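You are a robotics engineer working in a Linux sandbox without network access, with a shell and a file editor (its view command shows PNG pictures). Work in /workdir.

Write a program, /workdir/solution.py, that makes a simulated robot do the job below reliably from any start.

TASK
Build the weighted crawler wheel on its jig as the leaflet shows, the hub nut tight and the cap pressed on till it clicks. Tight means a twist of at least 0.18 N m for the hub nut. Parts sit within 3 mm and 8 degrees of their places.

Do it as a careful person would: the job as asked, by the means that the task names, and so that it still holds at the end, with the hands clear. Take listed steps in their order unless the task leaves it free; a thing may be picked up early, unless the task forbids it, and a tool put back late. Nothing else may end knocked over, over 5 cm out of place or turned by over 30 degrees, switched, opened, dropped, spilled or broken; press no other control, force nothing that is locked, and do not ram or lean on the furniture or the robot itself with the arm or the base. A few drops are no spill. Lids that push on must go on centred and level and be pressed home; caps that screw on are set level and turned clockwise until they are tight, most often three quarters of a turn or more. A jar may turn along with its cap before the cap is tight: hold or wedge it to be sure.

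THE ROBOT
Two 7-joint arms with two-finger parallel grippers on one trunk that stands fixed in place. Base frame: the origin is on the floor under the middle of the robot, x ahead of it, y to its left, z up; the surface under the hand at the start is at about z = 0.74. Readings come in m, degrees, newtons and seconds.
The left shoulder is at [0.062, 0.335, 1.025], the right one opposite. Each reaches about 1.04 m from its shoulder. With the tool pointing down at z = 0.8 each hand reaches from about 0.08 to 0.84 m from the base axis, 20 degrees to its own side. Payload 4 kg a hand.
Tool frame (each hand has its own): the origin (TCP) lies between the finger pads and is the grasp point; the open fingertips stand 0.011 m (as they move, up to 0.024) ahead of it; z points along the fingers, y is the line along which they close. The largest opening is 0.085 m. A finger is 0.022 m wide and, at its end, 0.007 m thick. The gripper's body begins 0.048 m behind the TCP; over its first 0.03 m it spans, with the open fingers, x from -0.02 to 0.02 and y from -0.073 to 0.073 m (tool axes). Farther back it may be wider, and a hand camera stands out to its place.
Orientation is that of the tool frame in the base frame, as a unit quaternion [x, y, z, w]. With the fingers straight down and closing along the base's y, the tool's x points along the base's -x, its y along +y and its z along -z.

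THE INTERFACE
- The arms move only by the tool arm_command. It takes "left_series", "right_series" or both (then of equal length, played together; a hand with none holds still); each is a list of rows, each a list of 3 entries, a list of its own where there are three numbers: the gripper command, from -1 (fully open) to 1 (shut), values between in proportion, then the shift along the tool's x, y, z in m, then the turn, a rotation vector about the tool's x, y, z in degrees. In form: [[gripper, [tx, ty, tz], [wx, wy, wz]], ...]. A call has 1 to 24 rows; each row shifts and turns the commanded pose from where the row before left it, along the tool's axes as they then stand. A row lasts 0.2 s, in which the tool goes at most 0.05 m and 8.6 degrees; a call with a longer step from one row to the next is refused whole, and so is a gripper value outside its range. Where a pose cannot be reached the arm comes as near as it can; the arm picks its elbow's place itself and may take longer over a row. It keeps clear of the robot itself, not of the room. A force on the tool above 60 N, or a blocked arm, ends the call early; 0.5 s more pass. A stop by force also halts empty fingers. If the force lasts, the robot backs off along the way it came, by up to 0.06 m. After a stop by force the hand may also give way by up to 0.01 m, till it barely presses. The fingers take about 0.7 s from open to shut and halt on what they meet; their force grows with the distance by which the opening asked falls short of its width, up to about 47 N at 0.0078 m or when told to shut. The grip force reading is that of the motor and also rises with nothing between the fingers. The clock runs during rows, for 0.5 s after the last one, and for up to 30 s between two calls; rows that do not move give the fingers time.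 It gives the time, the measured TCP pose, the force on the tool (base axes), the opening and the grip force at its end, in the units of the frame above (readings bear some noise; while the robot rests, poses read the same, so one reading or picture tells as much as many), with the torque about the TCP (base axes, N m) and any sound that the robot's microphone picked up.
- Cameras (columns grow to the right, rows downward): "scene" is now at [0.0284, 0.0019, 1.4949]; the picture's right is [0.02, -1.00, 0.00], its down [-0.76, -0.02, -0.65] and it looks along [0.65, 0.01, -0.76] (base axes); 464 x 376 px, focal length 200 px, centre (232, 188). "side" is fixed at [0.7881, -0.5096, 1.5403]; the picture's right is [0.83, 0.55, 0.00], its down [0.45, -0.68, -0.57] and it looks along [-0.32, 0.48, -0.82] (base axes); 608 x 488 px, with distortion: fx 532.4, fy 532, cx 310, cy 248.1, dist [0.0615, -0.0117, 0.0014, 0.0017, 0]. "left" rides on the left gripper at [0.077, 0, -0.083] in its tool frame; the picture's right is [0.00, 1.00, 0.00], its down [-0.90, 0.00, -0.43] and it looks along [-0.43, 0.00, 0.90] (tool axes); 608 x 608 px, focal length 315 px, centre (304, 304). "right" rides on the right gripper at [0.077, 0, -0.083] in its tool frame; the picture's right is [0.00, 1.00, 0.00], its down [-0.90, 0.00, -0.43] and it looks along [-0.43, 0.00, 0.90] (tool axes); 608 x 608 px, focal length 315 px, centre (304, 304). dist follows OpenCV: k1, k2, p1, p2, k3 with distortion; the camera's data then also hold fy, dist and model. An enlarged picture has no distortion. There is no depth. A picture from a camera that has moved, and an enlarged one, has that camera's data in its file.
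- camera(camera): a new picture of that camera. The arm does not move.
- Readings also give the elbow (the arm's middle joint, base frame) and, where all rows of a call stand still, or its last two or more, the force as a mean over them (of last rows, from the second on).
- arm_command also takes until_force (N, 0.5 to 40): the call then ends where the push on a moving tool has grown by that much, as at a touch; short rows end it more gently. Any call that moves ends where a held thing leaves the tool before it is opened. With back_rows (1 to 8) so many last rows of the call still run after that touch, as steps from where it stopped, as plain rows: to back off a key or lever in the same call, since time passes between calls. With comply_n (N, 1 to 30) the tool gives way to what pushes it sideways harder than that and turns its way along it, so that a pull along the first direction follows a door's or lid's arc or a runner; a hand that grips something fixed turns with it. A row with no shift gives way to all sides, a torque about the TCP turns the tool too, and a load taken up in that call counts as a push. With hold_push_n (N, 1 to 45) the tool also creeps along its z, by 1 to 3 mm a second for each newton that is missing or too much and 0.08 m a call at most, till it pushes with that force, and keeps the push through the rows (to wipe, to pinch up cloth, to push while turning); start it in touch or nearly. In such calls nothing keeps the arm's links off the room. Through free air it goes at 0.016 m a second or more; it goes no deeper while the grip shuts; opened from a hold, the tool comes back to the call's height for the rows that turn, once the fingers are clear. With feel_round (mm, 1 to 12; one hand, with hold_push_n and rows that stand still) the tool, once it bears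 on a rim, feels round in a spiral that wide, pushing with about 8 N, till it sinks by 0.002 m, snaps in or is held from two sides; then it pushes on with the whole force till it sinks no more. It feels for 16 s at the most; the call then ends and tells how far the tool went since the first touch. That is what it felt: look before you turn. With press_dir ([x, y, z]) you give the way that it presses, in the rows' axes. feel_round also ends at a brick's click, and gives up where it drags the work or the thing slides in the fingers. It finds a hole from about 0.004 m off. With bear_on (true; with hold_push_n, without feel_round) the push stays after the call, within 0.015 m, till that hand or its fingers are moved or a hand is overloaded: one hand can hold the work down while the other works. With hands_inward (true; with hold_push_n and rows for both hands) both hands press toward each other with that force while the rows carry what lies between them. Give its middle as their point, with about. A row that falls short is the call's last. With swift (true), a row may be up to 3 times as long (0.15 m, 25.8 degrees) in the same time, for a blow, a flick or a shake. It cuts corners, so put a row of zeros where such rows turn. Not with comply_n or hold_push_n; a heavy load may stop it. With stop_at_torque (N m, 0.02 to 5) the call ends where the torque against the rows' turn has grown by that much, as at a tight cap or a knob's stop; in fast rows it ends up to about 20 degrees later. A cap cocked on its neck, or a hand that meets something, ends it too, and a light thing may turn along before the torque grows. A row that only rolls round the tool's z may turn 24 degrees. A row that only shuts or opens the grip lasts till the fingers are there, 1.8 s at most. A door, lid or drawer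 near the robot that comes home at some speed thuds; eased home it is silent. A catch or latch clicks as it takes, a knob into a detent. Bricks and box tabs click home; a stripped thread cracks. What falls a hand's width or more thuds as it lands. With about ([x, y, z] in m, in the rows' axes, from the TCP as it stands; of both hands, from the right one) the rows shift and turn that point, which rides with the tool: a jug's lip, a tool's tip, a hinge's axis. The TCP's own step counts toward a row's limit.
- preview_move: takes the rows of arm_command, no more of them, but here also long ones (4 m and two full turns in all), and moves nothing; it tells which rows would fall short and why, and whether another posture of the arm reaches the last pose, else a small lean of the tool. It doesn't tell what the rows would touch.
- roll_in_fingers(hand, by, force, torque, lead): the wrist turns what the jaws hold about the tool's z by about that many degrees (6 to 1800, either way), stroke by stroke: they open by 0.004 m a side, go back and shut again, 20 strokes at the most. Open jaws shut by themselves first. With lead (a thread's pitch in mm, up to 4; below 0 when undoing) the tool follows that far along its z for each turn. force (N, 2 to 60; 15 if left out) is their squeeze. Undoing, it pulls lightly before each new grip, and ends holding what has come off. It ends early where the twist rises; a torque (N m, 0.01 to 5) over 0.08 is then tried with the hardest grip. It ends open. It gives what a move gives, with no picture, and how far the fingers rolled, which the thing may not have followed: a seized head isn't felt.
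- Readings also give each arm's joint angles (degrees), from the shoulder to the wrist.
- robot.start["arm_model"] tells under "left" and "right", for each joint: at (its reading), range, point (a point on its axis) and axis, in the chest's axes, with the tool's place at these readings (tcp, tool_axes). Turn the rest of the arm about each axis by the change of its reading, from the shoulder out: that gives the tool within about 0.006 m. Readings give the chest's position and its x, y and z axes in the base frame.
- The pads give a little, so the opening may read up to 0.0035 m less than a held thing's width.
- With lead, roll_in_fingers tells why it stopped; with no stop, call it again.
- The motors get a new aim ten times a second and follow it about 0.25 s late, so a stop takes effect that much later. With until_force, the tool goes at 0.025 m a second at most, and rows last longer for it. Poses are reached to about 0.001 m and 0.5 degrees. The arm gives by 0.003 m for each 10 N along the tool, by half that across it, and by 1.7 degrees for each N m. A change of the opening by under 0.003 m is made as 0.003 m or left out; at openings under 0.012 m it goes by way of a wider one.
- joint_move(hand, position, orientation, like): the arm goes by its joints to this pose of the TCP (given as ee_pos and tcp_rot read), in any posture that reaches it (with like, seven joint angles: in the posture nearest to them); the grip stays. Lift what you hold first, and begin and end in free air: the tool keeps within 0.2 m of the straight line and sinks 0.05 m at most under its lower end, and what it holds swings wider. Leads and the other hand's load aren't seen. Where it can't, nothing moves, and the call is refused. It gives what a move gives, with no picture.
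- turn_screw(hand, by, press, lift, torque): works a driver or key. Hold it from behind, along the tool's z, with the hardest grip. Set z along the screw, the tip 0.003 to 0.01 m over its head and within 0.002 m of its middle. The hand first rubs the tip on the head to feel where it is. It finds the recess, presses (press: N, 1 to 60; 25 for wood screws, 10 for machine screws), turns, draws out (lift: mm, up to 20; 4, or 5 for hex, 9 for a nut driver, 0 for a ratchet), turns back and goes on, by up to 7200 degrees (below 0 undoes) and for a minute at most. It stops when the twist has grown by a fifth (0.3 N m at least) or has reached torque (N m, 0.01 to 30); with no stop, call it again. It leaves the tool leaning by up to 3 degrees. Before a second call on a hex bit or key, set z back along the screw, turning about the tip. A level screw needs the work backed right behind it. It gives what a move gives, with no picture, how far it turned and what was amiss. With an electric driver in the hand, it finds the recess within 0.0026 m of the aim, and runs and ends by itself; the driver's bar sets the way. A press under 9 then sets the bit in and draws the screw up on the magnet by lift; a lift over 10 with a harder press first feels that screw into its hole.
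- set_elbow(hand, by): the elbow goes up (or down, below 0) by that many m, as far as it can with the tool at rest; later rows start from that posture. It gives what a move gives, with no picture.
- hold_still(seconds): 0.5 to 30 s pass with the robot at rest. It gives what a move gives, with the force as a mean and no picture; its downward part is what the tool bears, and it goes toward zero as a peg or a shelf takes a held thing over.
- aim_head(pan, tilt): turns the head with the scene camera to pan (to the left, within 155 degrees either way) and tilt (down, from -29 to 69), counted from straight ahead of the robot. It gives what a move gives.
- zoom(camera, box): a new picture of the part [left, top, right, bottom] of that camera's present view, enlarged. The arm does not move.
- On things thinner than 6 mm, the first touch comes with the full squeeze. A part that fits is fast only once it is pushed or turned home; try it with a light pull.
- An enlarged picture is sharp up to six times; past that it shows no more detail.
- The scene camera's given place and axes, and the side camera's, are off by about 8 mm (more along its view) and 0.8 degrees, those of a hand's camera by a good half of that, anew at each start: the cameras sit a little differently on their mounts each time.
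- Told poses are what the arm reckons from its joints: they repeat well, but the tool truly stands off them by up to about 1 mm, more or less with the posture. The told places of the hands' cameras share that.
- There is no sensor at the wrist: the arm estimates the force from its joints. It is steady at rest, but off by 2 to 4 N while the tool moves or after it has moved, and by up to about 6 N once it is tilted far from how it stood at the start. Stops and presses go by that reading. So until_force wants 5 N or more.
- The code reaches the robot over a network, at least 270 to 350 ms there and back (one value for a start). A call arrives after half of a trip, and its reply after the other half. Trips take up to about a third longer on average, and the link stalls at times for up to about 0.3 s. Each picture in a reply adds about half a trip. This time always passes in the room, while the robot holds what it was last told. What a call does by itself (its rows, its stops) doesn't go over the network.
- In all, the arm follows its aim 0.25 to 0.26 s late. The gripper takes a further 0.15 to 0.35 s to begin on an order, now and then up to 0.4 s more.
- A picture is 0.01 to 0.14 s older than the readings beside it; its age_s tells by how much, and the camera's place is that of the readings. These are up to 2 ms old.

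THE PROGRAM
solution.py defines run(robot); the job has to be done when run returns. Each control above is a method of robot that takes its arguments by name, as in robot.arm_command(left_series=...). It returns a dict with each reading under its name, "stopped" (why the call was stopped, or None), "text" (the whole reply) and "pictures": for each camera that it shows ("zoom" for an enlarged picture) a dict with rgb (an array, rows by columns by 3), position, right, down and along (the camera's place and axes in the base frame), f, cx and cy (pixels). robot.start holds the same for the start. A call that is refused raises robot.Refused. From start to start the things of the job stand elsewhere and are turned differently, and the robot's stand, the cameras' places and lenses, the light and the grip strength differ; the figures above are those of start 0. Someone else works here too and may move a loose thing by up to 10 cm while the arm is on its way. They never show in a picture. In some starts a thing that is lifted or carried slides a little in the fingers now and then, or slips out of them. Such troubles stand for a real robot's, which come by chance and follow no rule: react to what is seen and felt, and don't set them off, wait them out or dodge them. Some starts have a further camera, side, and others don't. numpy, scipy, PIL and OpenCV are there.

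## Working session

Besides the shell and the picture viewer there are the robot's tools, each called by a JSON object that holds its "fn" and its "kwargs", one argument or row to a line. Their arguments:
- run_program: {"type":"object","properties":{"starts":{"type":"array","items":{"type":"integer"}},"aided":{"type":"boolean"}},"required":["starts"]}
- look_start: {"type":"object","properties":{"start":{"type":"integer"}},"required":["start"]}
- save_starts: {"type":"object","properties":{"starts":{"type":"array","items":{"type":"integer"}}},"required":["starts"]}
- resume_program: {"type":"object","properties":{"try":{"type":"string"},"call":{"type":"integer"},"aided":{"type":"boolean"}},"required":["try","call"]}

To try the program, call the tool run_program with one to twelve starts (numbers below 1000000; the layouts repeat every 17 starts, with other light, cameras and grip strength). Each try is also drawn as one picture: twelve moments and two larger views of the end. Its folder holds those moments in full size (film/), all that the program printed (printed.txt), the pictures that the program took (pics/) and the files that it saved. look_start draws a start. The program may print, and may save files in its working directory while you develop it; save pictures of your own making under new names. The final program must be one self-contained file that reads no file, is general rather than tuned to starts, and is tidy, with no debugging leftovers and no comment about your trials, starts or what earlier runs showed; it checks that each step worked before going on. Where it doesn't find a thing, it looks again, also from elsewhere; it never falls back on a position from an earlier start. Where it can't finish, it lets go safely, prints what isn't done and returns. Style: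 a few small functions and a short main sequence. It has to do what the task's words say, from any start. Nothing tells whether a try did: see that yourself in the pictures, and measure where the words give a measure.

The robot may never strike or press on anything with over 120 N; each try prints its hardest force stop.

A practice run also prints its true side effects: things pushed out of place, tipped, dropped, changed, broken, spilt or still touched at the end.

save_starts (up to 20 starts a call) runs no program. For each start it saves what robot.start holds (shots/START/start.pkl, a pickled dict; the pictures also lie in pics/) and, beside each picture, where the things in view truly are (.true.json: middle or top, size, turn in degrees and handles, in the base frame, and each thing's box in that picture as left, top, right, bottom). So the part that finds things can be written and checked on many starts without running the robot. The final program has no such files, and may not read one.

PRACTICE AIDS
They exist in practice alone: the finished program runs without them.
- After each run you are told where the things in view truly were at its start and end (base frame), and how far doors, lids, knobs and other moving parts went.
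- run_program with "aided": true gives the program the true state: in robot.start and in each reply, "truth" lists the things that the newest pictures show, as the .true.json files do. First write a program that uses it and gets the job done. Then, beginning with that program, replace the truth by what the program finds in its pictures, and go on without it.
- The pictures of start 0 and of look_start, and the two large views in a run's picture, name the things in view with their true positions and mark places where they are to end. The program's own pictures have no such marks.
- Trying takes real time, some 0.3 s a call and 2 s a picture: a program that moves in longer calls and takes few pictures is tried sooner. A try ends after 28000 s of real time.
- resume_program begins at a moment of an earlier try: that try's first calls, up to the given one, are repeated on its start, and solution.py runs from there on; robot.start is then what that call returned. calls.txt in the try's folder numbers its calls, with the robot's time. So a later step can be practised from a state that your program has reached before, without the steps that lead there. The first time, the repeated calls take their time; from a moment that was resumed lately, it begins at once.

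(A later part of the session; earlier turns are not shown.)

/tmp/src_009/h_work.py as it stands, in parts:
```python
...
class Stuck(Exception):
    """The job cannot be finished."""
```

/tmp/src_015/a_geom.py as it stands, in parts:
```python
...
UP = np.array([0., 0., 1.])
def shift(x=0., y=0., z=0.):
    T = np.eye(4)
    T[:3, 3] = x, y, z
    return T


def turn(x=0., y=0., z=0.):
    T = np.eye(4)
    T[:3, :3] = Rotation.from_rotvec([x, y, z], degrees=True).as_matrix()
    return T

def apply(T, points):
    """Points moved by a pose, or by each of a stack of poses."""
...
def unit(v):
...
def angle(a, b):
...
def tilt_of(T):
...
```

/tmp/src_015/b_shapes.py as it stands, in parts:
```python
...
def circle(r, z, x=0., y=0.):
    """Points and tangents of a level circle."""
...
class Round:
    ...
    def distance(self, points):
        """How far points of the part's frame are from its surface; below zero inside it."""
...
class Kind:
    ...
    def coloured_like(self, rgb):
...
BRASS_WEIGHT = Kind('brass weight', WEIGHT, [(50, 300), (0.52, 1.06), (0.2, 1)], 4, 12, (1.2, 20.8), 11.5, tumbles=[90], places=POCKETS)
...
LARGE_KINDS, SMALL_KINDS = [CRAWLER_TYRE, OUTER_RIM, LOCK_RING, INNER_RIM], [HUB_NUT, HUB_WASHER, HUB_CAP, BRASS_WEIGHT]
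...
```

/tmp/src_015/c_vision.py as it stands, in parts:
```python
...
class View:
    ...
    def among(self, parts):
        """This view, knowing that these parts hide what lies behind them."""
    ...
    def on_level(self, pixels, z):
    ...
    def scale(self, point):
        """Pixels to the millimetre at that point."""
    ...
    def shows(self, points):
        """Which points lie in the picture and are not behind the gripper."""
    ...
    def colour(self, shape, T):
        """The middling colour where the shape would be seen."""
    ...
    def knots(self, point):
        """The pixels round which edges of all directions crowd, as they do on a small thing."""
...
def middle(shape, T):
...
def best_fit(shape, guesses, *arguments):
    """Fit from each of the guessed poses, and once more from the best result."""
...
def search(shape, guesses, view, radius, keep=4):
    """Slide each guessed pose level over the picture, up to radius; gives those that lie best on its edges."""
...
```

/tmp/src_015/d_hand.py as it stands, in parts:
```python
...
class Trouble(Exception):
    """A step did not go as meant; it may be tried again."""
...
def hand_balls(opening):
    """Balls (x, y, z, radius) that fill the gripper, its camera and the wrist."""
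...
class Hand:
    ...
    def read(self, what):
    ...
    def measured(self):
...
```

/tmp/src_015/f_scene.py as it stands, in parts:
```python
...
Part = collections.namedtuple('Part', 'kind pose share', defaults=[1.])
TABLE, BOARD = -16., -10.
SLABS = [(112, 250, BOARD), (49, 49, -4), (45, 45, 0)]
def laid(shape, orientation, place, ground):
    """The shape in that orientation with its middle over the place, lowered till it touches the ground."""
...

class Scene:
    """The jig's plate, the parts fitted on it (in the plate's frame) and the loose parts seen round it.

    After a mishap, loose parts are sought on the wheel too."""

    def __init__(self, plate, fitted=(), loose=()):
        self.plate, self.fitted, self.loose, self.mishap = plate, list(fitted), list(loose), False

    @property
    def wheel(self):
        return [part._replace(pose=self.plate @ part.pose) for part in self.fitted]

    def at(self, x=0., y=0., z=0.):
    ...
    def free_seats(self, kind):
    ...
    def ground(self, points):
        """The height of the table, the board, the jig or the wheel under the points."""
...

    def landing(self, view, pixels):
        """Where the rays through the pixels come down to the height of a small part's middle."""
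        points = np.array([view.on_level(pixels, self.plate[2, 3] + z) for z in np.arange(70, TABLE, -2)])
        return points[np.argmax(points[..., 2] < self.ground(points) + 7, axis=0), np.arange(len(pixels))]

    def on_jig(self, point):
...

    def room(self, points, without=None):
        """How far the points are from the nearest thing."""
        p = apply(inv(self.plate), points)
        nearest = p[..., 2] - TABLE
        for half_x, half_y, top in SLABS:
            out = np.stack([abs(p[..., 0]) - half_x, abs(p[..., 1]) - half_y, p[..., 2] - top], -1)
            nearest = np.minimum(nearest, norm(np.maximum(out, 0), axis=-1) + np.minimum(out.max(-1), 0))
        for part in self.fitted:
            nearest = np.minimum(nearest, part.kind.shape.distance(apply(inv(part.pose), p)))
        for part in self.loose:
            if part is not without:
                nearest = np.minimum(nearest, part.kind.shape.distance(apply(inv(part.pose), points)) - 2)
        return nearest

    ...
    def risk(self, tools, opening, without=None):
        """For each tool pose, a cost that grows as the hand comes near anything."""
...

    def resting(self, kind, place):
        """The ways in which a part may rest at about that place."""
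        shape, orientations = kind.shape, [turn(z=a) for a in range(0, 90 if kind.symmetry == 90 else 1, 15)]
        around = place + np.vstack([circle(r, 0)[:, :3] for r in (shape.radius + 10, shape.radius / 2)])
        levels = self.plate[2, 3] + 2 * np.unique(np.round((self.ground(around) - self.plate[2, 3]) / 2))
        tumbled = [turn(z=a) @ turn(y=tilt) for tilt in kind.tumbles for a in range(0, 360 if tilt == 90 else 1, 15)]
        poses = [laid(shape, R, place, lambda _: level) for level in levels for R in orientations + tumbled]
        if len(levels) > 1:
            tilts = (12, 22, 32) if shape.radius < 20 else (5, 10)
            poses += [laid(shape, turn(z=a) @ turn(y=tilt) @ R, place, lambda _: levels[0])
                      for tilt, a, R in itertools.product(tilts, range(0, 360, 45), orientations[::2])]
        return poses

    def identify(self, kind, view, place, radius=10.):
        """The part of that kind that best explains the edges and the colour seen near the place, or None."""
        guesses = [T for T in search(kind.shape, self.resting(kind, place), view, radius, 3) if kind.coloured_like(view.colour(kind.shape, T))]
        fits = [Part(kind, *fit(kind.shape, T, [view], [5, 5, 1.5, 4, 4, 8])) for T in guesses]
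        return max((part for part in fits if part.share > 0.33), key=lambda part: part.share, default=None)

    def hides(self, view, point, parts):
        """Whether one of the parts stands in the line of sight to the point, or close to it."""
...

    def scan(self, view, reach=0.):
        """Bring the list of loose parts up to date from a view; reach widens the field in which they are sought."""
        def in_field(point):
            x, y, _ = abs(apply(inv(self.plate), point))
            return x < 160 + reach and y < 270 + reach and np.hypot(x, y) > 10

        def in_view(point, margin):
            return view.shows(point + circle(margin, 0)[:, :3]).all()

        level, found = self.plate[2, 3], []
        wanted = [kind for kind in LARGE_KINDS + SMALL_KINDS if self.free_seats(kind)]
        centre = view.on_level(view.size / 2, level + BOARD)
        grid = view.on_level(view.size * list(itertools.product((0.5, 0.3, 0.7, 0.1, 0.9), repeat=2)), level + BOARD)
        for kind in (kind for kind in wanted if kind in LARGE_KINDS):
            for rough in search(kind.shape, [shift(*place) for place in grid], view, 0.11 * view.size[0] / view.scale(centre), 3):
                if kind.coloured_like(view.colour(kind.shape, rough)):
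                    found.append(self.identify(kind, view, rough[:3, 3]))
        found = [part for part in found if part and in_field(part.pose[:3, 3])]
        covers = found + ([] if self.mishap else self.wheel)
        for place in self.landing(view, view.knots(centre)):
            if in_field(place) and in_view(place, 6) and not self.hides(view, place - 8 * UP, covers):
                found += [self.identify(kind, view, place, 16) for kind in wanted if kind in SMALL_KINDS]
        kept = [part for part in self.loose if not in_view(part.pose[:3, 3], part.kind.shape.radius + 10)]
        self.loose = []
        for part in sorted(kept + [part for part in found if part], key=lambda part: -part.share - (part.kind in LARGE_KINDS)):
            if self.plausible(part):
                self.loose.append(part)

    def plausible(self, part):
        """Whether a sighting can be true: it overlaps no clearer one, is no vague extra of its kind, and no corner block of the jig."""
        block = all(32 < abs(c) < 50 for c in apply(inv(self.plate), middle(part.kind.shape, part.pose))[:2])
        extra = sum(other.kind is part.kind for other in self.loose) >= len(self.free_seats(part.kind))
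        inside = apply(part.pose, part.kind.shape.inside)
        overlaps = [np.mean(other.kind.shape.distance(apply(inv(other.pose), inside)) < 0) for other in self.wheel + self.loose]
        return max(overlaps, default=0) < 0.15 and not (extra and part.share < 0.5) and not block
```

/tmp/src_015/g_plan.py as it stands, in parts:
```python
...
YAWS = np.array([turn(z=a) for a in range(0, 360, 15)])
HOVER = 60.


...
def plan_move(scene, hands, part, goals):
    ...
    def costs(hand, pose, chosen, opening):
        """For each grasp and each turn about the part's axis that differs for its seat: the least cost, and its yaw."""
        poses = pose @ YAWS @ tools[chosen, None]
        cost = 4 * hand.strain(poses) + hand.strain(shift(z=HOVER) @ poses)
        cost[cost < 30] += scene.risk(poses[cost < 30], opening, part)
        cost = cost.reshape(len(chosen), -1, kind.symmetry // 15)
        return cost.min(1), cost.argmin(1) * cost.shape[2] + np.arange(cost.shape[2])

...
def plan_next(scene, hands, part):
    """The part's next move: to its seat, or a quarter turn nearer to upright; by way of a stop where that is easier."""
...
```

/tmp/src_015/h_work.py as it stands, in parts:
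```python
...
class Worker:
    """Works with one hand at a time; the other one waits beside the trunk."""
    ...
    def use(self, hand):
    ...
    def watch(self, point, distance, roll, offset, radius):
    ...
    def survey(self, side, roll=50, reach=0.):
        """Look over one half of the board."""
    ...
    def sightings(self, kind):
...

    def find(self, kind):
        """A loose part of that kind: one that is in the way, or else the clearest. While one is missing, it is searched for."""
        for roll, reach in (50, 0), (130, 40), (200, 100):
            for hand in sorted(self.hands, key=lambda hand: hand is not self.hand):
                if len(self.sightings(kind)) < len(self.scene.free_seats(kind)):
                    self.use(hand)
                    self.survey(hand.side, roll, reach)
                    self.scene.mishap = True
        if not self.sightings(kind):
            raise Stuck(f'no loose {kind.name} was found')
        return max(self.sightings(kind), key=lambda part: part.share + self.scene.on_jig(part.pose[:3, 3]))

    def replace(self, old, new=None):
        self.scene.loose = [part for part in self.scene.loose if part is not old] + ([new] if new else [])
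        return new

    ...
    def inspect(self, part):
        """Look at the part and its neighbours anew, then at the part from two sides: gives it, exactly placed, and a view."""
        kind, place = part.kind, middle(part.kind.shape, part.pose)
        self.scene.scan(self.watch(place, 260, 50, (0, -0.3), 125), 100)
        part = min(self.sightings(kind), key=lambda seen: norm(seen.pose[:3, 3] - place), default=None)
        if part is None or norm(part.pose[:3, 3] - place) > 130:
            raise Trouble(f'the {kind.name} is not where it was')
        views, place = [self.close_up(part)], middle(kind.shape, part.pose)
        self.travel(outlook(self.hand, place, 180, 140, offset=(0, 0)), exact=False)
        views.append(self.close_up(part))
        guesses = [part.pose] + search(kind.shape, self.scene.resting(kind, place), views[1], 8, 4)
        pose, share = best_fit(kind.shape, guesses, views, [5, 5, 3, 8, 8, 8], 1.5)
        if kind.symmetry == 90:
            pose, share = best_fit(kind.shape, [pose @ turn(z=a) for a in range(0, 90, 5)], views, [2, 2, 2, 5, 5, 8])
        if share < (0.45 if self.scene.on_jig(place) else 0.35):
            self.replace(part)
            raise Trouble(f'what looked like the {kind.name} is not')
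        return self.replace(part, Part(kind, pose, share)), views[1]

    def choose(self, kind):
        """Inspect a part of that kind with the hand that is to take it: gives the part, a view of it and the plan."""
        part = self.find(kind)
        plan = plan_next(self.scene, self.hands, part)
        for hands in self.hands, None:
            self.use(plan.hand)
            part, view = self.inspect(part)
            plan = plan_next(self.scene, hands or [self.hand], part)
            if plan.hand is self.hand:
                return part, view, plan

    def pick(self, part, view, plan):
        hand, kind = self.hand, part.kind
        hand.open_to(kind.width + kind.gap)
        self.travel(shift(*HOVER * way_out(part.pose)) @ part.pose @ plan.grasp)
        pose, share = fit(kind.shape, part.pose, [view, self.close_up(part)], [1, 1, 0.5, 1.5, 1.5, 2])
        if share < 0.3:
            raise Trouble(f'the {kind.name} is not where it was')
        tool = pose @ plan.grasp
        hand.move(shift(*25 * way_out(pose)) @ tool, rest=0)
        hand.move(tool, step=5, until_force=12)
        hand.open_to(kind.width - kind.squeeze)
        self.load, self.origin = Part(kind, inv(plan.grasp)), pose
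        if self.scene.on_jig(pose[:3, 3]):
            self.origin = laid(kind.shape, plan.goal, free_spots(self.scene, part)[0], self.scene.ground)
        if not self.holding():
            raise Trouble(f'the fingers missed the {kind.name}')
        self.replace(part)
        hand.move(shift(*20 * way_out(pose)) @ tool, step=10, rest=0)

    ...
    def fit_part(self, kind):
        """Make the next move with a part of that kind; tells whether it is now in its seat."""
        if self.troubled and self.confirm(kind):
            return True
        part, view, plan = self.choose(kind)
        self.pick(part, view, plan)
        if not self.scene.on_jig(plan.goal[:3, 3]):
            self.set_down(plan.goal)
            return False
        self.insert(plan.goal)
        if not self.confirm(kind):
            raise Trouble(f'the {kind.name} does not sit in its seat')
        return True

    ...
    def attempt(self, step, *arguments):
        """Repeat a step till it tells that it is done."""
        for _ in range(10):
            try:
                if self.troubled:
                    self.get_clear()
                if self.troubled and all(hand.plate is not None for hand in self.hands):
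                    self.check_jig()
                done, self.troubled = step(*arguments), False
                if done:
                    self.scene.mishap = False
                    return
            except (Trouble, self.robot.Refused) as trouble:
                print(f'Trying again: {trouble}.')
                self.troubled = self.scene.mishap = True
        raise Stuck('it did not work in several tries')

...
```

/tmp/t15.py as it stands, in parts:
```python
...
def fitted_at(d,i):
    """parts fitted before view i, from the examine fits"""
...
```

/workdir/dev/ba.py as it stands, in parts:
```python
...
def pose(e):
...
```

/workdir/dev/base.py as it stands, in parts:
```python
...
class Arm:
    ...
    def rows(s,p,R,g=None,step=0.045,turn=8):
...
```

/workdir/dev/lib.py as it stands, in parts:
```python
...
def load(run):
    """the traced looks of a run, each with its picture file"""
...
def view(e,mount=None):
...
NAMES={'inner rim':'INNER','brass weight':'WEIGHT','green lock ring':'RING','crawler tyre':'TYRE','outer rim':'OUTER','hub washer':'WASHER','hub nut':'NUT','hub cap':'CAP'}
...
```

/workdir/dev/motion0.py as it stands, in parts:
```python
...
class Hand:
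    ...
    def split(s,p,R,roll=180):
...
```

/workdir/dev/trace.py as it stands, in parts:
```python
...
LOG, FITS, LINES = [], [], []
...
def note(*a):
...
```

```bash
cd /workdir; python3 - <<'E'
import re
def sub(f,a,b):
    s=open(f).read(); assert s.count(a)==1,(f,a,s.count(a)); open(f,'w').write(s.replace(a,b))
f='src/f_scene.py'
sub(f,'''    """The jig's plate, the parts fitted on it (in the plate's frame) and the loose parts seen round it.

    After a mishap, loose parts are sought on the wheel too."""
''','''    """The jig's plate, the parts fitted on it (in the plate's frame) and the loose parts seen round it."""
''')
sub(f,"self.plate, self.fitted, self.loose, self.mishap = plate, list(fitted), list(loose), False","self.plate, self.fitted, self.loose = plate, list(fitted), list(loose)")
s=open(f).read()
a=s.index("    def landing("); b=s.index("    def room(")
s=s[:a]+'''    def from_jig(self, part):
        """How far the part lies from the jig's edge; below zero if it is over the jig."""
        x, y, _ = abs(apply(inv(self.plate), middle(part.kind.shape, part.pose)))
        return np.hypot(max(x - SLABS[1][0], 0), max(y - SLABS[1][1], 0)) - part.kind.shape.radius

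'''+s[b:]
a=s.index("    def resting("); b=s.index("    def identify(")
s=s[:a]+'''    def resting(self, kind, place):
        """The ways in which a part may rest on the board, the table or the edge between them, at about that place."""
        shape, orientations = kind.shape, [turn(z=a) for a in range(0, 90 if kind.symmetry == 90 else 1, 15)]
        heights = self.ground(place + circle(shape.radius + 10, 0)[:, :3]) - self.plate[2, 3]
        levels = self.plate[2, 3] + np.unique(np.where(heights < BOARD - 1, TABLE, BOARD))
        tumbled = [turn(z=a) @ turn(y=tilt) for tilt in kind.tumbles for a in range(0, 360 if tilt == 90 else 1, 15)]
        poses = [laid(shape, R, place, lambda _: level) for level in levels for R in orientations + tumbled]
        if len(levels) > 1:
            tilts = (5, 10) if kind in LARGE_KINDS else (12, 22, 32)
            poses += [laid(shape, turn(z=a) @ turn(y=tilt) @ R, place, lambda _: levels[0])
                      for tilt, a, R in itertools.product(tilts, range(0, 360, 45), orientations[::2])]
        return poses

'''+s[b:]
a=s.index("    def scan(")
s=s[:a]+'''    def scan(self, view, reach=0.):
        """Bring the list of the loose parts beside the jig up to date from a view; reach widens the field in which they are sought."""
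        def in_field(point):
            x, y, _ = abs(apply(inv(self.plate), point))
            return x < 160 + reach and y < 270 + reach and max(x, y) > 45

        def in_view(point, margin):
            return view.shows(point + circle(margin, 0)[:, :3]).all()

        level, found = self.plate[2, 3] + BOARD, []
        wanted = [kind for kind in LARGE_KINDS + SMALL_KINDS if self.free_seats(kind)]
        centre = view.on_level(view.size / 2, level)
        grid = view.on_level(view.size * list(itertools.product((0.5, 0.3, 0.7, 0.1, 0.9), repeat=2)), level)
        for kind in (kind for kind in wanted if kind in LARGE_KINDS):
            for rough in search(kind.shape, [shift(*place) for place in grid], view, 0.11 * view.size[0] / view.scale(centre), 3):
                if in_field(rough[:3, 3]) and kind.coloured_like(view.colour(kind.shape, rough)):
                    found.append(self.identify(kind, view, rough[:3, 3]))
        covers = self.wheel + [part for part in found if part]
        for place in view.on_level(view.knots(centre), level + 5):
            if in_field(place) and in_view(place, 6) and not self.hides(view, place - 8 * UP, covers):
                found += [self.identify(kind, view, place, 16) for kind in wanted if kind in SMALL_KINDS]
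        found = [part for part in found if part and self.from_jig(part) > 1]
        kept = [part for part in self.loose if self.from_jig(part) < 4 or not in_view(part.pose[:3, 3], part.kind.shape.radius + 10)]
        self.loose = []
        for part in sorted(kept + found, key=lambda part: -part.share - (part.kind in LARGE_KINDS)):
            extra = sum(other.kind is part.kind for other in self.loose) >= len(self.free_seats(part.kind))
            if not self.overlaps(part) and not (extra and part.share < 0.5):
                self.loose.append(part)

    def overlaps(self, part):
        inside = apply(part.pose, part.kind.shape.inside)
        return any(np.mean(other.kind.shape.distance(apply(inv(other.pose), inside)) < 0) > 0.15 for other in self.wheel + self.loose)

    def scan_jig(self, kind, views):
        """Note a part of that kind that two views show fallen on the jig or the wheel, or leaning on them."""
        shape, found = kind.shape, []
        step, tilts = (35, (0, 12, 24, 36)) if kind in LARGE_KINDS else (22, range(0, max(kind.tumbles) + 23, 23))
        orientations = [turn(z=a) @ turn(y=tilt) for tilt in tilts for a in range(0, 360 if tilt else 1, 24)]
        for x, y in itertools.product(step * np.arange(-2, 3), repeat=2):
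            guesses = [laid(shape, R, self.at(x, y), self.ground) for R in orientations]
            for T in search(shape, guesses, views[0], 0.7 * step, 2):
                if kind.coloured_like(views[0].colour(shape, T)):
                    along_sight = [shift(*d * unit(views[0].eye - middle(shape, T))) @ T for d in range(-30, 21, 3)]
                    found.append(Part(kind, *best_fit(shape, search(shape, along_sight, views[1], 1.5, 1), views, [4, 4, 4, 12, 12, 12], 2)))
        for part in sorted(found, key=lambda part: -part.share):
            if part.share > 0.4 and not self.overlaps(part) and all(kind.coloured_like(view.colour(shape, part.pose)) for view in views):
                return self.loose.append(part)
'''
open(f,'w').write(s)

f='src/h_work.py'
s=open(f).read()
a=s.index("    def find("); b=s.index("    def replace(")
s=s[:a]+'''    def missing(self, kind):
        return len(self.sightings(kind)) < len(self.scene.free_seats(kind))

    def survey_jig(self, kind, roll):
        """Look from two sides for a part that has fallen on the jig."""
        views = [self.watch(self.scene.at(z=20), 200 + kind.shape.radius, roll + more, (0, -0.1), 55 + 1.5 * kind.shape.radius) for more in (0, 90)]
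        self.scene.scan_jig(kind, [view.among(self.scene.wheel) for view in views])

    def find(self, kind):
        """A loose part of that kind: one that is in the way, or else the clearest. While one is missing, it is searched for."""
        for roll, reach in (50, 0), (130, 40), (200, 100):
            if self.missing(kind):
                self.survey_jig(kind, 30 + roll / 2)
            for hand in sorted(self.hands, key=lambda hand: hand is not self.hand):
                if self.missing(kind):
                    self.use(hand)
                    self.survey(hand.side, roll, reach)
        if not self.sightings(kind):
            raise Stuck(f'no loose {kind.name} was found')
        return max(self.sightings(kind), key=lambda part: part.share + (self.scene.from_jig(part) < 0))

'''+s[b:]
open(f,'w').write(s)
sub(f,"if share < (0.45 if self.scene.on_jig(place) else 0.35):","if share < 0.35:")
sub(f,"if self.scene.on_jig(pose[:3, 3]):","if self.scene.from_jig(part) < 0:")
sub(f,"if not self.scene.on_jig(plan.goal[:3, 3]):","if norm((plan.goal[:3, 3] - self.scene.at())[:2]) > 25:")
sub(f,'''                if done:
                    self.scene.mishap = False
                    return
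''','''                if done:
                    return
''')
sub(f,"self.troubled = self.scene.mishap = True","self.troubled = True")
E
grep -n "mishap\|on_jig\|plausible\|landing" src/*.py dev/trace.py dev/drops.py; cat /tmp/t3.py; python3 - <<'E'
exec(open('/workdir/dev/lib.py').read())
for s in range(17):
    T={}
    for f in glob.glob(f'/workdir/shots/{s}/pics/*.true.json'):
        for t in json.load(open(f))['things']: T[(t['name'],tuple(t['centre']))]=t
    j=[t for t in T.values() if 'jig' in t['name']]
    if s==0: print([(t['name'],t['centre'],t['size'],t.get('turn')) for t in j])
    c=1000*np.array(j[0]['centre'])
    print(s,min((round(norm((1000*np.array(t['centre'])-c)[:2])-globals()[NAMES[t['name']]].radius),t['name']) for t in T.values() if t['name'] in NAMES),end='; ')
E
```

```text
exec(open('/workdir/dev/lib.py').read())
import time
SH={v:k for k,v in dict(INNER=INNER,WEIGHT=WEIGHT,RING=RING,TYRE=TYRE,OUTER=OUTER,WASHER=WASHER,NUT=NUT,CAP=CAP).items()}
for run in sys.argv[1:]:
    run=os.path.basename(run); n=int(run.split('start')[1]); d=load(run); tr=truth(n); t0=time.time()
    sc=Scene(None)
    for e in d['log']:
        if e['tag']!='survey': continue
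        sc.plate=d[e['hand']][1]@shift(z=-7.5); sc.scan(view(e))
    out=[];used=set()
    for t in tr:
        X=np.array(t['centre'])*1000; k=NAMES[t['name']]
        m=[i for i,p in enumerate(sc.loose) if SH[p.kind.shape]==k and norm(middle(p.kind.shape,p.pose)-X)<9]
        if m:
            used.add(m[0]); p=sc.loose[m[0]]; out.append('%s%.2f'%(k[:2],p.share)+('(tilt %d/%d)'%(tilt_of(p.pose),t['tilt']) if abs(tilt_of(p.pose)-t['tilt'])>6 else ''))
        else: out.append('MISS_'+k+str(apply(inv(sc.plate),X).round()))
    print(n,' '.join(out),'%.0fs'%(time.time()-t0))
    print('     false:',' '.join('%s%.2f%s'%(SH[p.kind.shape],p.share,apply(inv(sc.plate),p.pose[:3,3]).round()[:2].astype(int)) for i,p in enumerate(sc.loose) if i not in used))
[('wheel jig', [0.615, -0.045, 0.755], [0.09, 0.09, 0.018], None)]
0 (77, 'hub cap'); 1 (66, 'hub nut'); 2 (68, 'inner rim'); 3 (72, 'brass weight'); 4 (76, 'hub cap'); 5 (65, 'brass weight'); 6 (72, 'outer rim'); 7 (64, 'brass weight'); 8 (72, 'brass weight'); 9 (78, 'brass weight'); 10 (81, 'outer rim'); 11 (69, 'brass weight'); 12 (65, 'hub cap'); 13 (71, 'brass weight'); Traceback (most recent call last):
  File "<stdin>", line 8, in <module>
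IndexError: list index out of range
```

```bash
cd /workdir; python3 - <<'E'
def sub(f,a,b):
    s=open(f).read(); assert s.count(a)==1,(f,a,s.count(a)); open(f,'w').write(s.replace(a,b))
f='src/f_scene.py'
sub(f,'''    def overlaps(self, part):
        inside = apply(part.pose, part.kind.shape.inside)
        return any(np.mean(other.kind.shape.distance(apply(inv(other.pose), inside)) < 0) > 0.15 for other in self.wheel + self.loose)

''','')
sub(f,'''class Scene:''','''def overlap(part, others):
    """The largest share of the part that lies inside one of the others."""
    inside = apply(part.pose, part.kind.shape.inside)
    return max((np.mean(other.kind.shape.distance(apply(inv(other.pose), inside)) < 0) for other in others), default=0)


class Scene:''')
sub(f,"if not self.overlaps(part) and not (extra","if overlap(part, self.loose) < 0.15 and not (extra")
sub(f,'''        for part in sorted(found, key=lambda part: -part.share):
            if part.share > 0.4 and not self.overlaps(part) and all(kind.coloured_like(view.colour(shape, part.pose)) for view in views):
                return self.loose.append(part)
''','''        found = [part for part in found if part.share > 0.4 and overlap(part, self.wheel + self.loose) < 0.4
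                 and all(kind.coloured_like(view.colour(shape, part.pose)) for view in views)]
        self.loose += sorted(found, key=lambda part: part.share)[-1:]
''')
E
(OMP_NUM_THREADS=1 python3 /tmp/t3.py $(ls -d runs/007_start* | head -8) > /tmp/o1 2>&1 & OMP_NUM_THREADS=1 python3 /tmp/t3.py $(ls -d runs/007_start* | tail -n +9) > /tmp/o2 2>&1; wait); cat /tmp/o1 /tmp/o2 | cut -c1-200
```

```text
14 IN0.51 WE0.81 WE0.61 WE0.65 WE0.64 RI0.71 TY0.91 OU0.80 WA0.57 NU0.66 CA0.82 22s
     false: 
17 IN0.62 WE0.60 WE0.64 WE0.62 WE0.64 RI0.74 TY0.93 OU0.78 WA0.57(tilt 12/0) NU0.74 CA0.73 16s
     false: 
18 IN0.79 WE0.78 WE0.74 WE0.54 WE0.55 RI0.72 TY0.91 OU0.89 WA0.63 NU0.66 CA0.75 18s
     false: 
19 IN0.81 WE0.54 WE0.60 WE0.93 WE0.44 RI0.63 TY0.90 OU0.81 WA0.54 NU0.51 CA0.80 18s
     false: 
20 IN0.55 WE0.59 WE0.58 WE0.71 WE0.71 RI0.74 TY0.85 OU0.89 WA0.65 NU0.78 CA0.75 15s
     false: 
21 IN0.65 WE0.69(tilt 12/0) WE0.82 WE0.79 WE0.78 RI0.68 TY0.86 OU0.86 WA0.60 NU0.81 CA0.81 14s
     false: 
22 IN0.54 WE0.64 WE0.72 WE0.71 WE0.77 RI0.75 TY0.96 OU0.86 WA0.62 NU0.70 CA0.85 16s
     false: 
23 IN0.61 WE0.59 WE0.62 WE0.62 WE0.59 RI0.74 TY0.91 OU0.78 WA0.57 NU0.56 CA0.45 18s
     false: 
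24 IN0.82 WE0.52 WE0.77 WE0.63 WE0.68 RI0.73 TY0.92 OU0.90 WA0.68 NU0.67 CA0.83 14s
     false: 
25 IN0.78 WE0.62 WE0.62 WE0.71 WE0.62 RI0.71 TY0.91 OU0.85 WA0.56(tilt 12/0) NU0.66 CA0.66 22s
     false: 
26 IN0.59 WE0.67 WE0.79 WE0.83 WE0.73 RI0.72 TY0.88 OU0.84 WA0.58 NU0.50 CA0.78 17s
     false: 
27 IN0.64 WE0.61 WE0.62 WE0.80 WE0.66 RI0.71 TY0.90 OU0.88 WA0.56 NU0.76 CA0.71 20s
     false: 
```

```bash
cd /workdir; cat > /tmp/t23.py <<'E'
exec(open('/tmp/t15.py').read().split("if __name__")[0])
from concurrent.futures import ProcessPoolExecutor
class R: start=pickle.load(open('/workdir/shots/0/start.pkl','rb'))
def job(a):
    run,idx,kind,n=a; d=load(run); E=[d['log'][i] for i in idx]; kind=globals()[kind]
    sc=Scene(E[0]['plate'],fitted_at(d,idx[0] if n is None else n)); t0=time.process_time()
    sc.scan_jig(kind,[view(e).among(sc.wheel) for e in E]); t1=time.process_time()
    out='%s %s %s n%d %.0fs'%(run[-2:],idx,kind.name,len(sc.fitted),t1-t0)
    for p in sc.loose:
        plan=plan_next(sc,[Hand(R,'left'),Hand(R,'right')],p); T=p.pose@plan.grasp
        balls=hand_balls(kind.width+kind.gap); room=(sc.room(apply(T,balls[:,:3]),p)-balls[:,3]).min()
        out+=' '+str(((middle(p.kind.shape,p.pose)-sc.at()).round().astype(int).tolist(),round(tilt_of(p.pose)),round(float(p.share),2)))+' cost %.1f room %.1f lean %.0f goal %s %.0fs'%(plan.cost,room,angle(T[:3,2],-UP),(plan.goal[:3,3]-sc.at()).round(),time.process_time()-t1)
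    return out
jobs=[('015_start33',p,'BRASS_WEIGHT',None) for p in [(82,83),(96,97),(96,87)]]+[('015_start38',p,'BRASS_WEIGHT',None) for p in [(71,72),(98,97)]]
jobs+=[('015_start25',p,'CRAWLER_TYRE',None) for p in [(158,142),(155,158)]]+[('015_start30',(231,232),'HUB_WASHER',None),('015_start32',(244,245),'HUB_WASHER',None)]
with ProcessPoolExecutor(2) as ex:
    for r in ex.map(job,jobs): print(r)
E
OMP_NUM_THREADS=1 python3 /tmp/t23.py; grep -h PICK runs/01[1-5]_start*/trace.txt | sed 's/.*cost \([0-9.]*\).*/\1/' | sort -n | tail -12 | tr '\n' ' '
```

```text
33 (82, 83) brass weight n3 6s ([-24, 2, 20], 77, 0.64) cost 2.5 room 1.5 lean 35 goal [  35. -125.  -10.] 1s
33 (96, 97) brass weight n3 6s ([-23, 1, 20], 103, 0.5) cost 6.0 room 2.5 lean 13 goal [-81. 125.  -4.] 13s
33 (96, 87) brass weight n3 6s ([-23, 2, 20], 77, 0.5) cost 2.6 room 1.4 lean 35 goal [  35. -125.  -10.] 1s
38 (71, 72) brass weight n3 6s ([3, 17, 19], 70, 0.7) cost 10.4 room 0.0 lean 28 goal [ 35. 125. -10.] 12s
38 (98, 97) brass weight n4 7s ([3, 18, 20], 69, 0.63) cost 9.1 room 0.3 lean 41 goal [ 35. 125. -10.] 14s
25 (158, 142) tyre n6 9s ([29, 58, 35], 26, 0.75) cost 1.1 room 39.9 lean 26 goal [0. 0. 3.] 0s
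25 (155, 158) tyre n6 14s ([29, 58, 34], 26, 0.71) cost 1.1 room 39.8 lean 26 goal [0. 0. 3.] 0s
30 (231, 232) hub washer n8 7s
32 (244, 245) hub washer n8 7s ([4, 18, 41], 51, 0.89) cost 34.0 room -10.4 lean 42 goal [ 0.  0. 43.] 0s
30.9 31.0 31.0 31.6 31.6 31.6 31.6 31.7 31.7 31.7 31.7 33.3 
```

```bash
cd /workdir; grep PICK runs/01[1-5]_start*/trace.txt | awk '{for(i=1;i<=NF;i++) if($i=="cost" && $(i+1)>7) print}' | sed 's/runs.//; s/.trace.txt:PICK//; s/held[^]]*]//' | cut -c1-130
```

```text
011_start28 brass weight right t=242 cost 21.4 lean 16/16/16  stretch 596/661 roll 182/132 goal [-19.   0.   4.]
011_start28 brass weight right t=342 cost 21.4 lean 16/16/16  stretch 596/661 roll 182/132 goal [-19.   0.   4.]
011_start28 brass weight right t=443 cost 21.4 lean 16/16/16  stretch 594/661 roll 171/132 goal [-19.   0.   4.]
011_start28 brass weight right t=543 cost 21.4 lean 16/16/16  stretch 595/661 roll 171/132 goal [-19.   0.   4.]
011_start28 brass weight left t=701 cost 31.6 lean 8/8/8  stretch 699/739 roll 49/169 goal [19.  0.  4.]
011_start28 brass weight left t=760 cost 31.6 lean 8/8/8  stretch 700/739 roll 49/169 goal [19.  0.  4.]
011_start28 brass weight left t=819 cost 31.6 lean 8/8/8  stretch 699/739 roll 49/169 goal [19.  0.  4.]
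011_start28 brass weight left t=881 cost 31.6 lean 8/8/8  stretch 700/739 roll 49/169 goal [19.  0.  4.]
011_start28 brass weight left t=939 cost 31.7 lean 8/8/8  stretch 697/739 roll 50/169 goal [19.  0.  4.]
011_start28 brass weight left t=1000 cost 31.7 lean 8/8/8  stretch 697/739 roll 50/169 goal [19.  0.  4.]
011_start28 brass weight left t=1062 cost 31.7 lean 8/8/8  stretch 697/739 roll 50/169 goal [19.  0.  4.]
011_start28 brass weight left t=1123 cost 31.7 lean 8/8/8  stretch 698/739 roll 50/169 goal [19.  0.  4.]
011_start29 brass weight left t=217 cost 28.6 lean 24/24/24  stretch 608/538 roll 68/108 goal [  0. -19.   4.]
011_start29 brass weight left t=300 cost 28.6 lean 24/24/24  stretch 608/538 roll 68/108 goal [  0. -19.   4.]
011_start29 brass weight left t=356 cost 31.0 lean 8/8/8  stretch 658/532 roll 224/352 goal [19. -0.  4.]
011_start29 brass weight left t=452 cost 31.0 lean 8/8/8  stretch 657/532 roll 224/352 goal [19. -0.  4.]
011_start29 brass weight left t=549 cost 30.9 lean 8/8/8  stretch 658/532 roll 224/352 goal [19. -0.  4.]
011_start29 brass weight left t=647 cost 30.9 lean 8/8/8  stretch 658/532 roll 224/352 goal [19. -0.  4.]
011_start29 brass weight left t=741 cost 30.9 lean 8/8/8  stretch 658/530 roll 224/352 goal [19.  0.  4.]
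011_start29 brass weight left t=839 cost 30.9 lean 8/8/8  stretch 658/530 roll 224/352 goal [19.  0.  4.]
011_start29 brass weight left t=934 cost 30.9 lean 8/8/8  stretch 659/530 roll 224/352 goal [19.  0.  4.]
011_start29 brass weight left t=1031 cost 30.9 lean 8/8/8  stretch 659/530 roll 224/352 goal [19.  0.  4.]
011_start34 outer rim right t=813 cost 33.3 lean 16/16/16  stretch 486/719 roll 293/349 goal [ 0.  0. 28.]
011_start34 hub washer right t=859 cost 7.4 lean 8/9/8  stretch 476/679 roll 233/209 goal [ 0.  0. 43.]
013_start37 hub washer right t=577 cost 7.6 lean 32/9/32  stretch 692/585 roll 177/257 goal [ 0.  0. 43.]
013_start40 hub cap left t=1037 cost 12.8 lean 114/25/24  stretch 680/487 roll 224/62 goal [-69.99 131.    -3.  ]
013_start40 hub cap right t=1114 cost 8.8 lean 45/45/45  stretch 565/487 roll 300/220 goal [  35. -125.   -1.]
015_start26 hub cap right t=1561 cost 9.9 lean 8/8/8  stretch 648/618 roll 64/54 goal [-0.  0. 63.]
015_start30 brass weight left t=1197 cost 8.3 lean 114/24/24  stretch 450/490 roll 115/236 goal [-70.03 111.    -4.  ]
```

```bash
cd /workdir; python3 - <<'E'
def sub(f,a,b):
    s=open(f).read(); assert s.count(a)==1,(f,a,s.count(a)); open(f,'w').write(s.replace(a,b))
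f='src/g_plan.py'
sub(f,'''        cost[cost < 30] += scene.risk(poses[cost < 30], opening, part)
''','''        reached = cost < 30
        cost[reached] += scene.risk(poses[reached], opening, part)
        cost[~reached] += HOPELESS
''')
sub(f,"HOVER = 60.\n","HOVER, HOPELESS = 60., 150.\n")
f='src/h_work.py'
sub(f,'''            if plan.hand is self.hand:
                return part, view, plan
''','''            if plan.cost < HOPELESS and plan.hand is self.hand:
                return part, view, plan
        raise Trouble(f'the {kind.name} cannot be gripped where it lies')
''')
E
cat > dev/drops2.py <<'E'

# ---- DEV: drops made on purpose over the jig, to practise the recovery
DROP = dict(at=None, rng=None, done=collections.Counter(), P=0.6)
_pick2 = Worker.pick
def _drop_pick(self, part, view, plan):
    if DROP['rng'] is None: DROP['rng'] = np.random.default_rng(int(abs(self.hands[0].mount[:3, 3]).sum() * 1e6) % 10 ** 8)
    DROP['at'] = None
    tr = min((t for t in LOG[-1]['truth']), key=lambda t: norm(1000 * np.array(t['centre']) - middle(part.kind.shape, part.pose)), default=None)
    note('   TRUE', tr and (tr['name'], 1000 * np.array(tr['centre']) - self.scene.at(), tr['tilt']), 'est', middle(part.kind.shape, part.pose) - self.scene.at(), '%.0f' % tilt_of(part.pose))
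    _pick2(self, part, view, plan)
    key = len(self.scene.fitted)
    DROP['done'][key] += 1
    if DROP['done'][key] == 1 and DROP['rng'].random() < (0.3 if part.kind is BRASS_WEIGHT else DROP['P']):
        r = part.kind.shape.radius
        DROP['at'], DROP['worker'] = DROP['rng'].uniform(*((r + 10, r + 45) if r > 20 else (20, 45) if key < 6 else (40, 60))), self
Worker.pick = _drop_pick
_play2 = Hand.play
def _drop_play(self, rows, **o):
    if DROP['at'] is not None and DROP['worker'].load and not o:
        T, load = self.pose, DROP['worker'].load
        for k, row in enumerate(rows):
            for f in (0.25, 0.5, 0.75, 1):
                part = [row[0], (f * np.array(row[1])).tolist(), (f * np.array(row[2])).tolist()]
                U = T @ shift(*1000 * np.array(part[1])) @ turn(*part[2])
                if norm((middle(load.kind.shape, U @ load.pose) - self.plate[:3, 3])[:2]) < DROP['at']:
                    DROP['at'] = None
                    g = max(-1., 1 - 2 * (self.opening + 7) / 85)
                    _play2(self, (rows[:k] + [part])[:22])
                    _play2(self, [[g, [0, 0, 0], [0, 0, 0]]] * 4)
                    note('!! DROP', load.kind.name, 'load at', middle(load.kind.shape, self.measured() @ load.pose) - self.plate[:3, 3])
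                    self.reading['stopped'] = 'dropped on purpose'
                    return 'dropped on purpose'
            T = U
    return _play2(self, rows, **o)
Hand.play = _drop_play
E
dev/mk.sh dev/drops2.py; cat dev/sum.sh
```

```text
#!/bin/bash
for r in /workdir/runs/$1_*; do echo "== $(basename $r) $(tail -1 $r/trace.txt)"; grep -n "DROP\|TROUBLE\|SLID\|JAM\|heard\|feel_round" $r/trace.txt | cut -c1-${2:-170}; done
```

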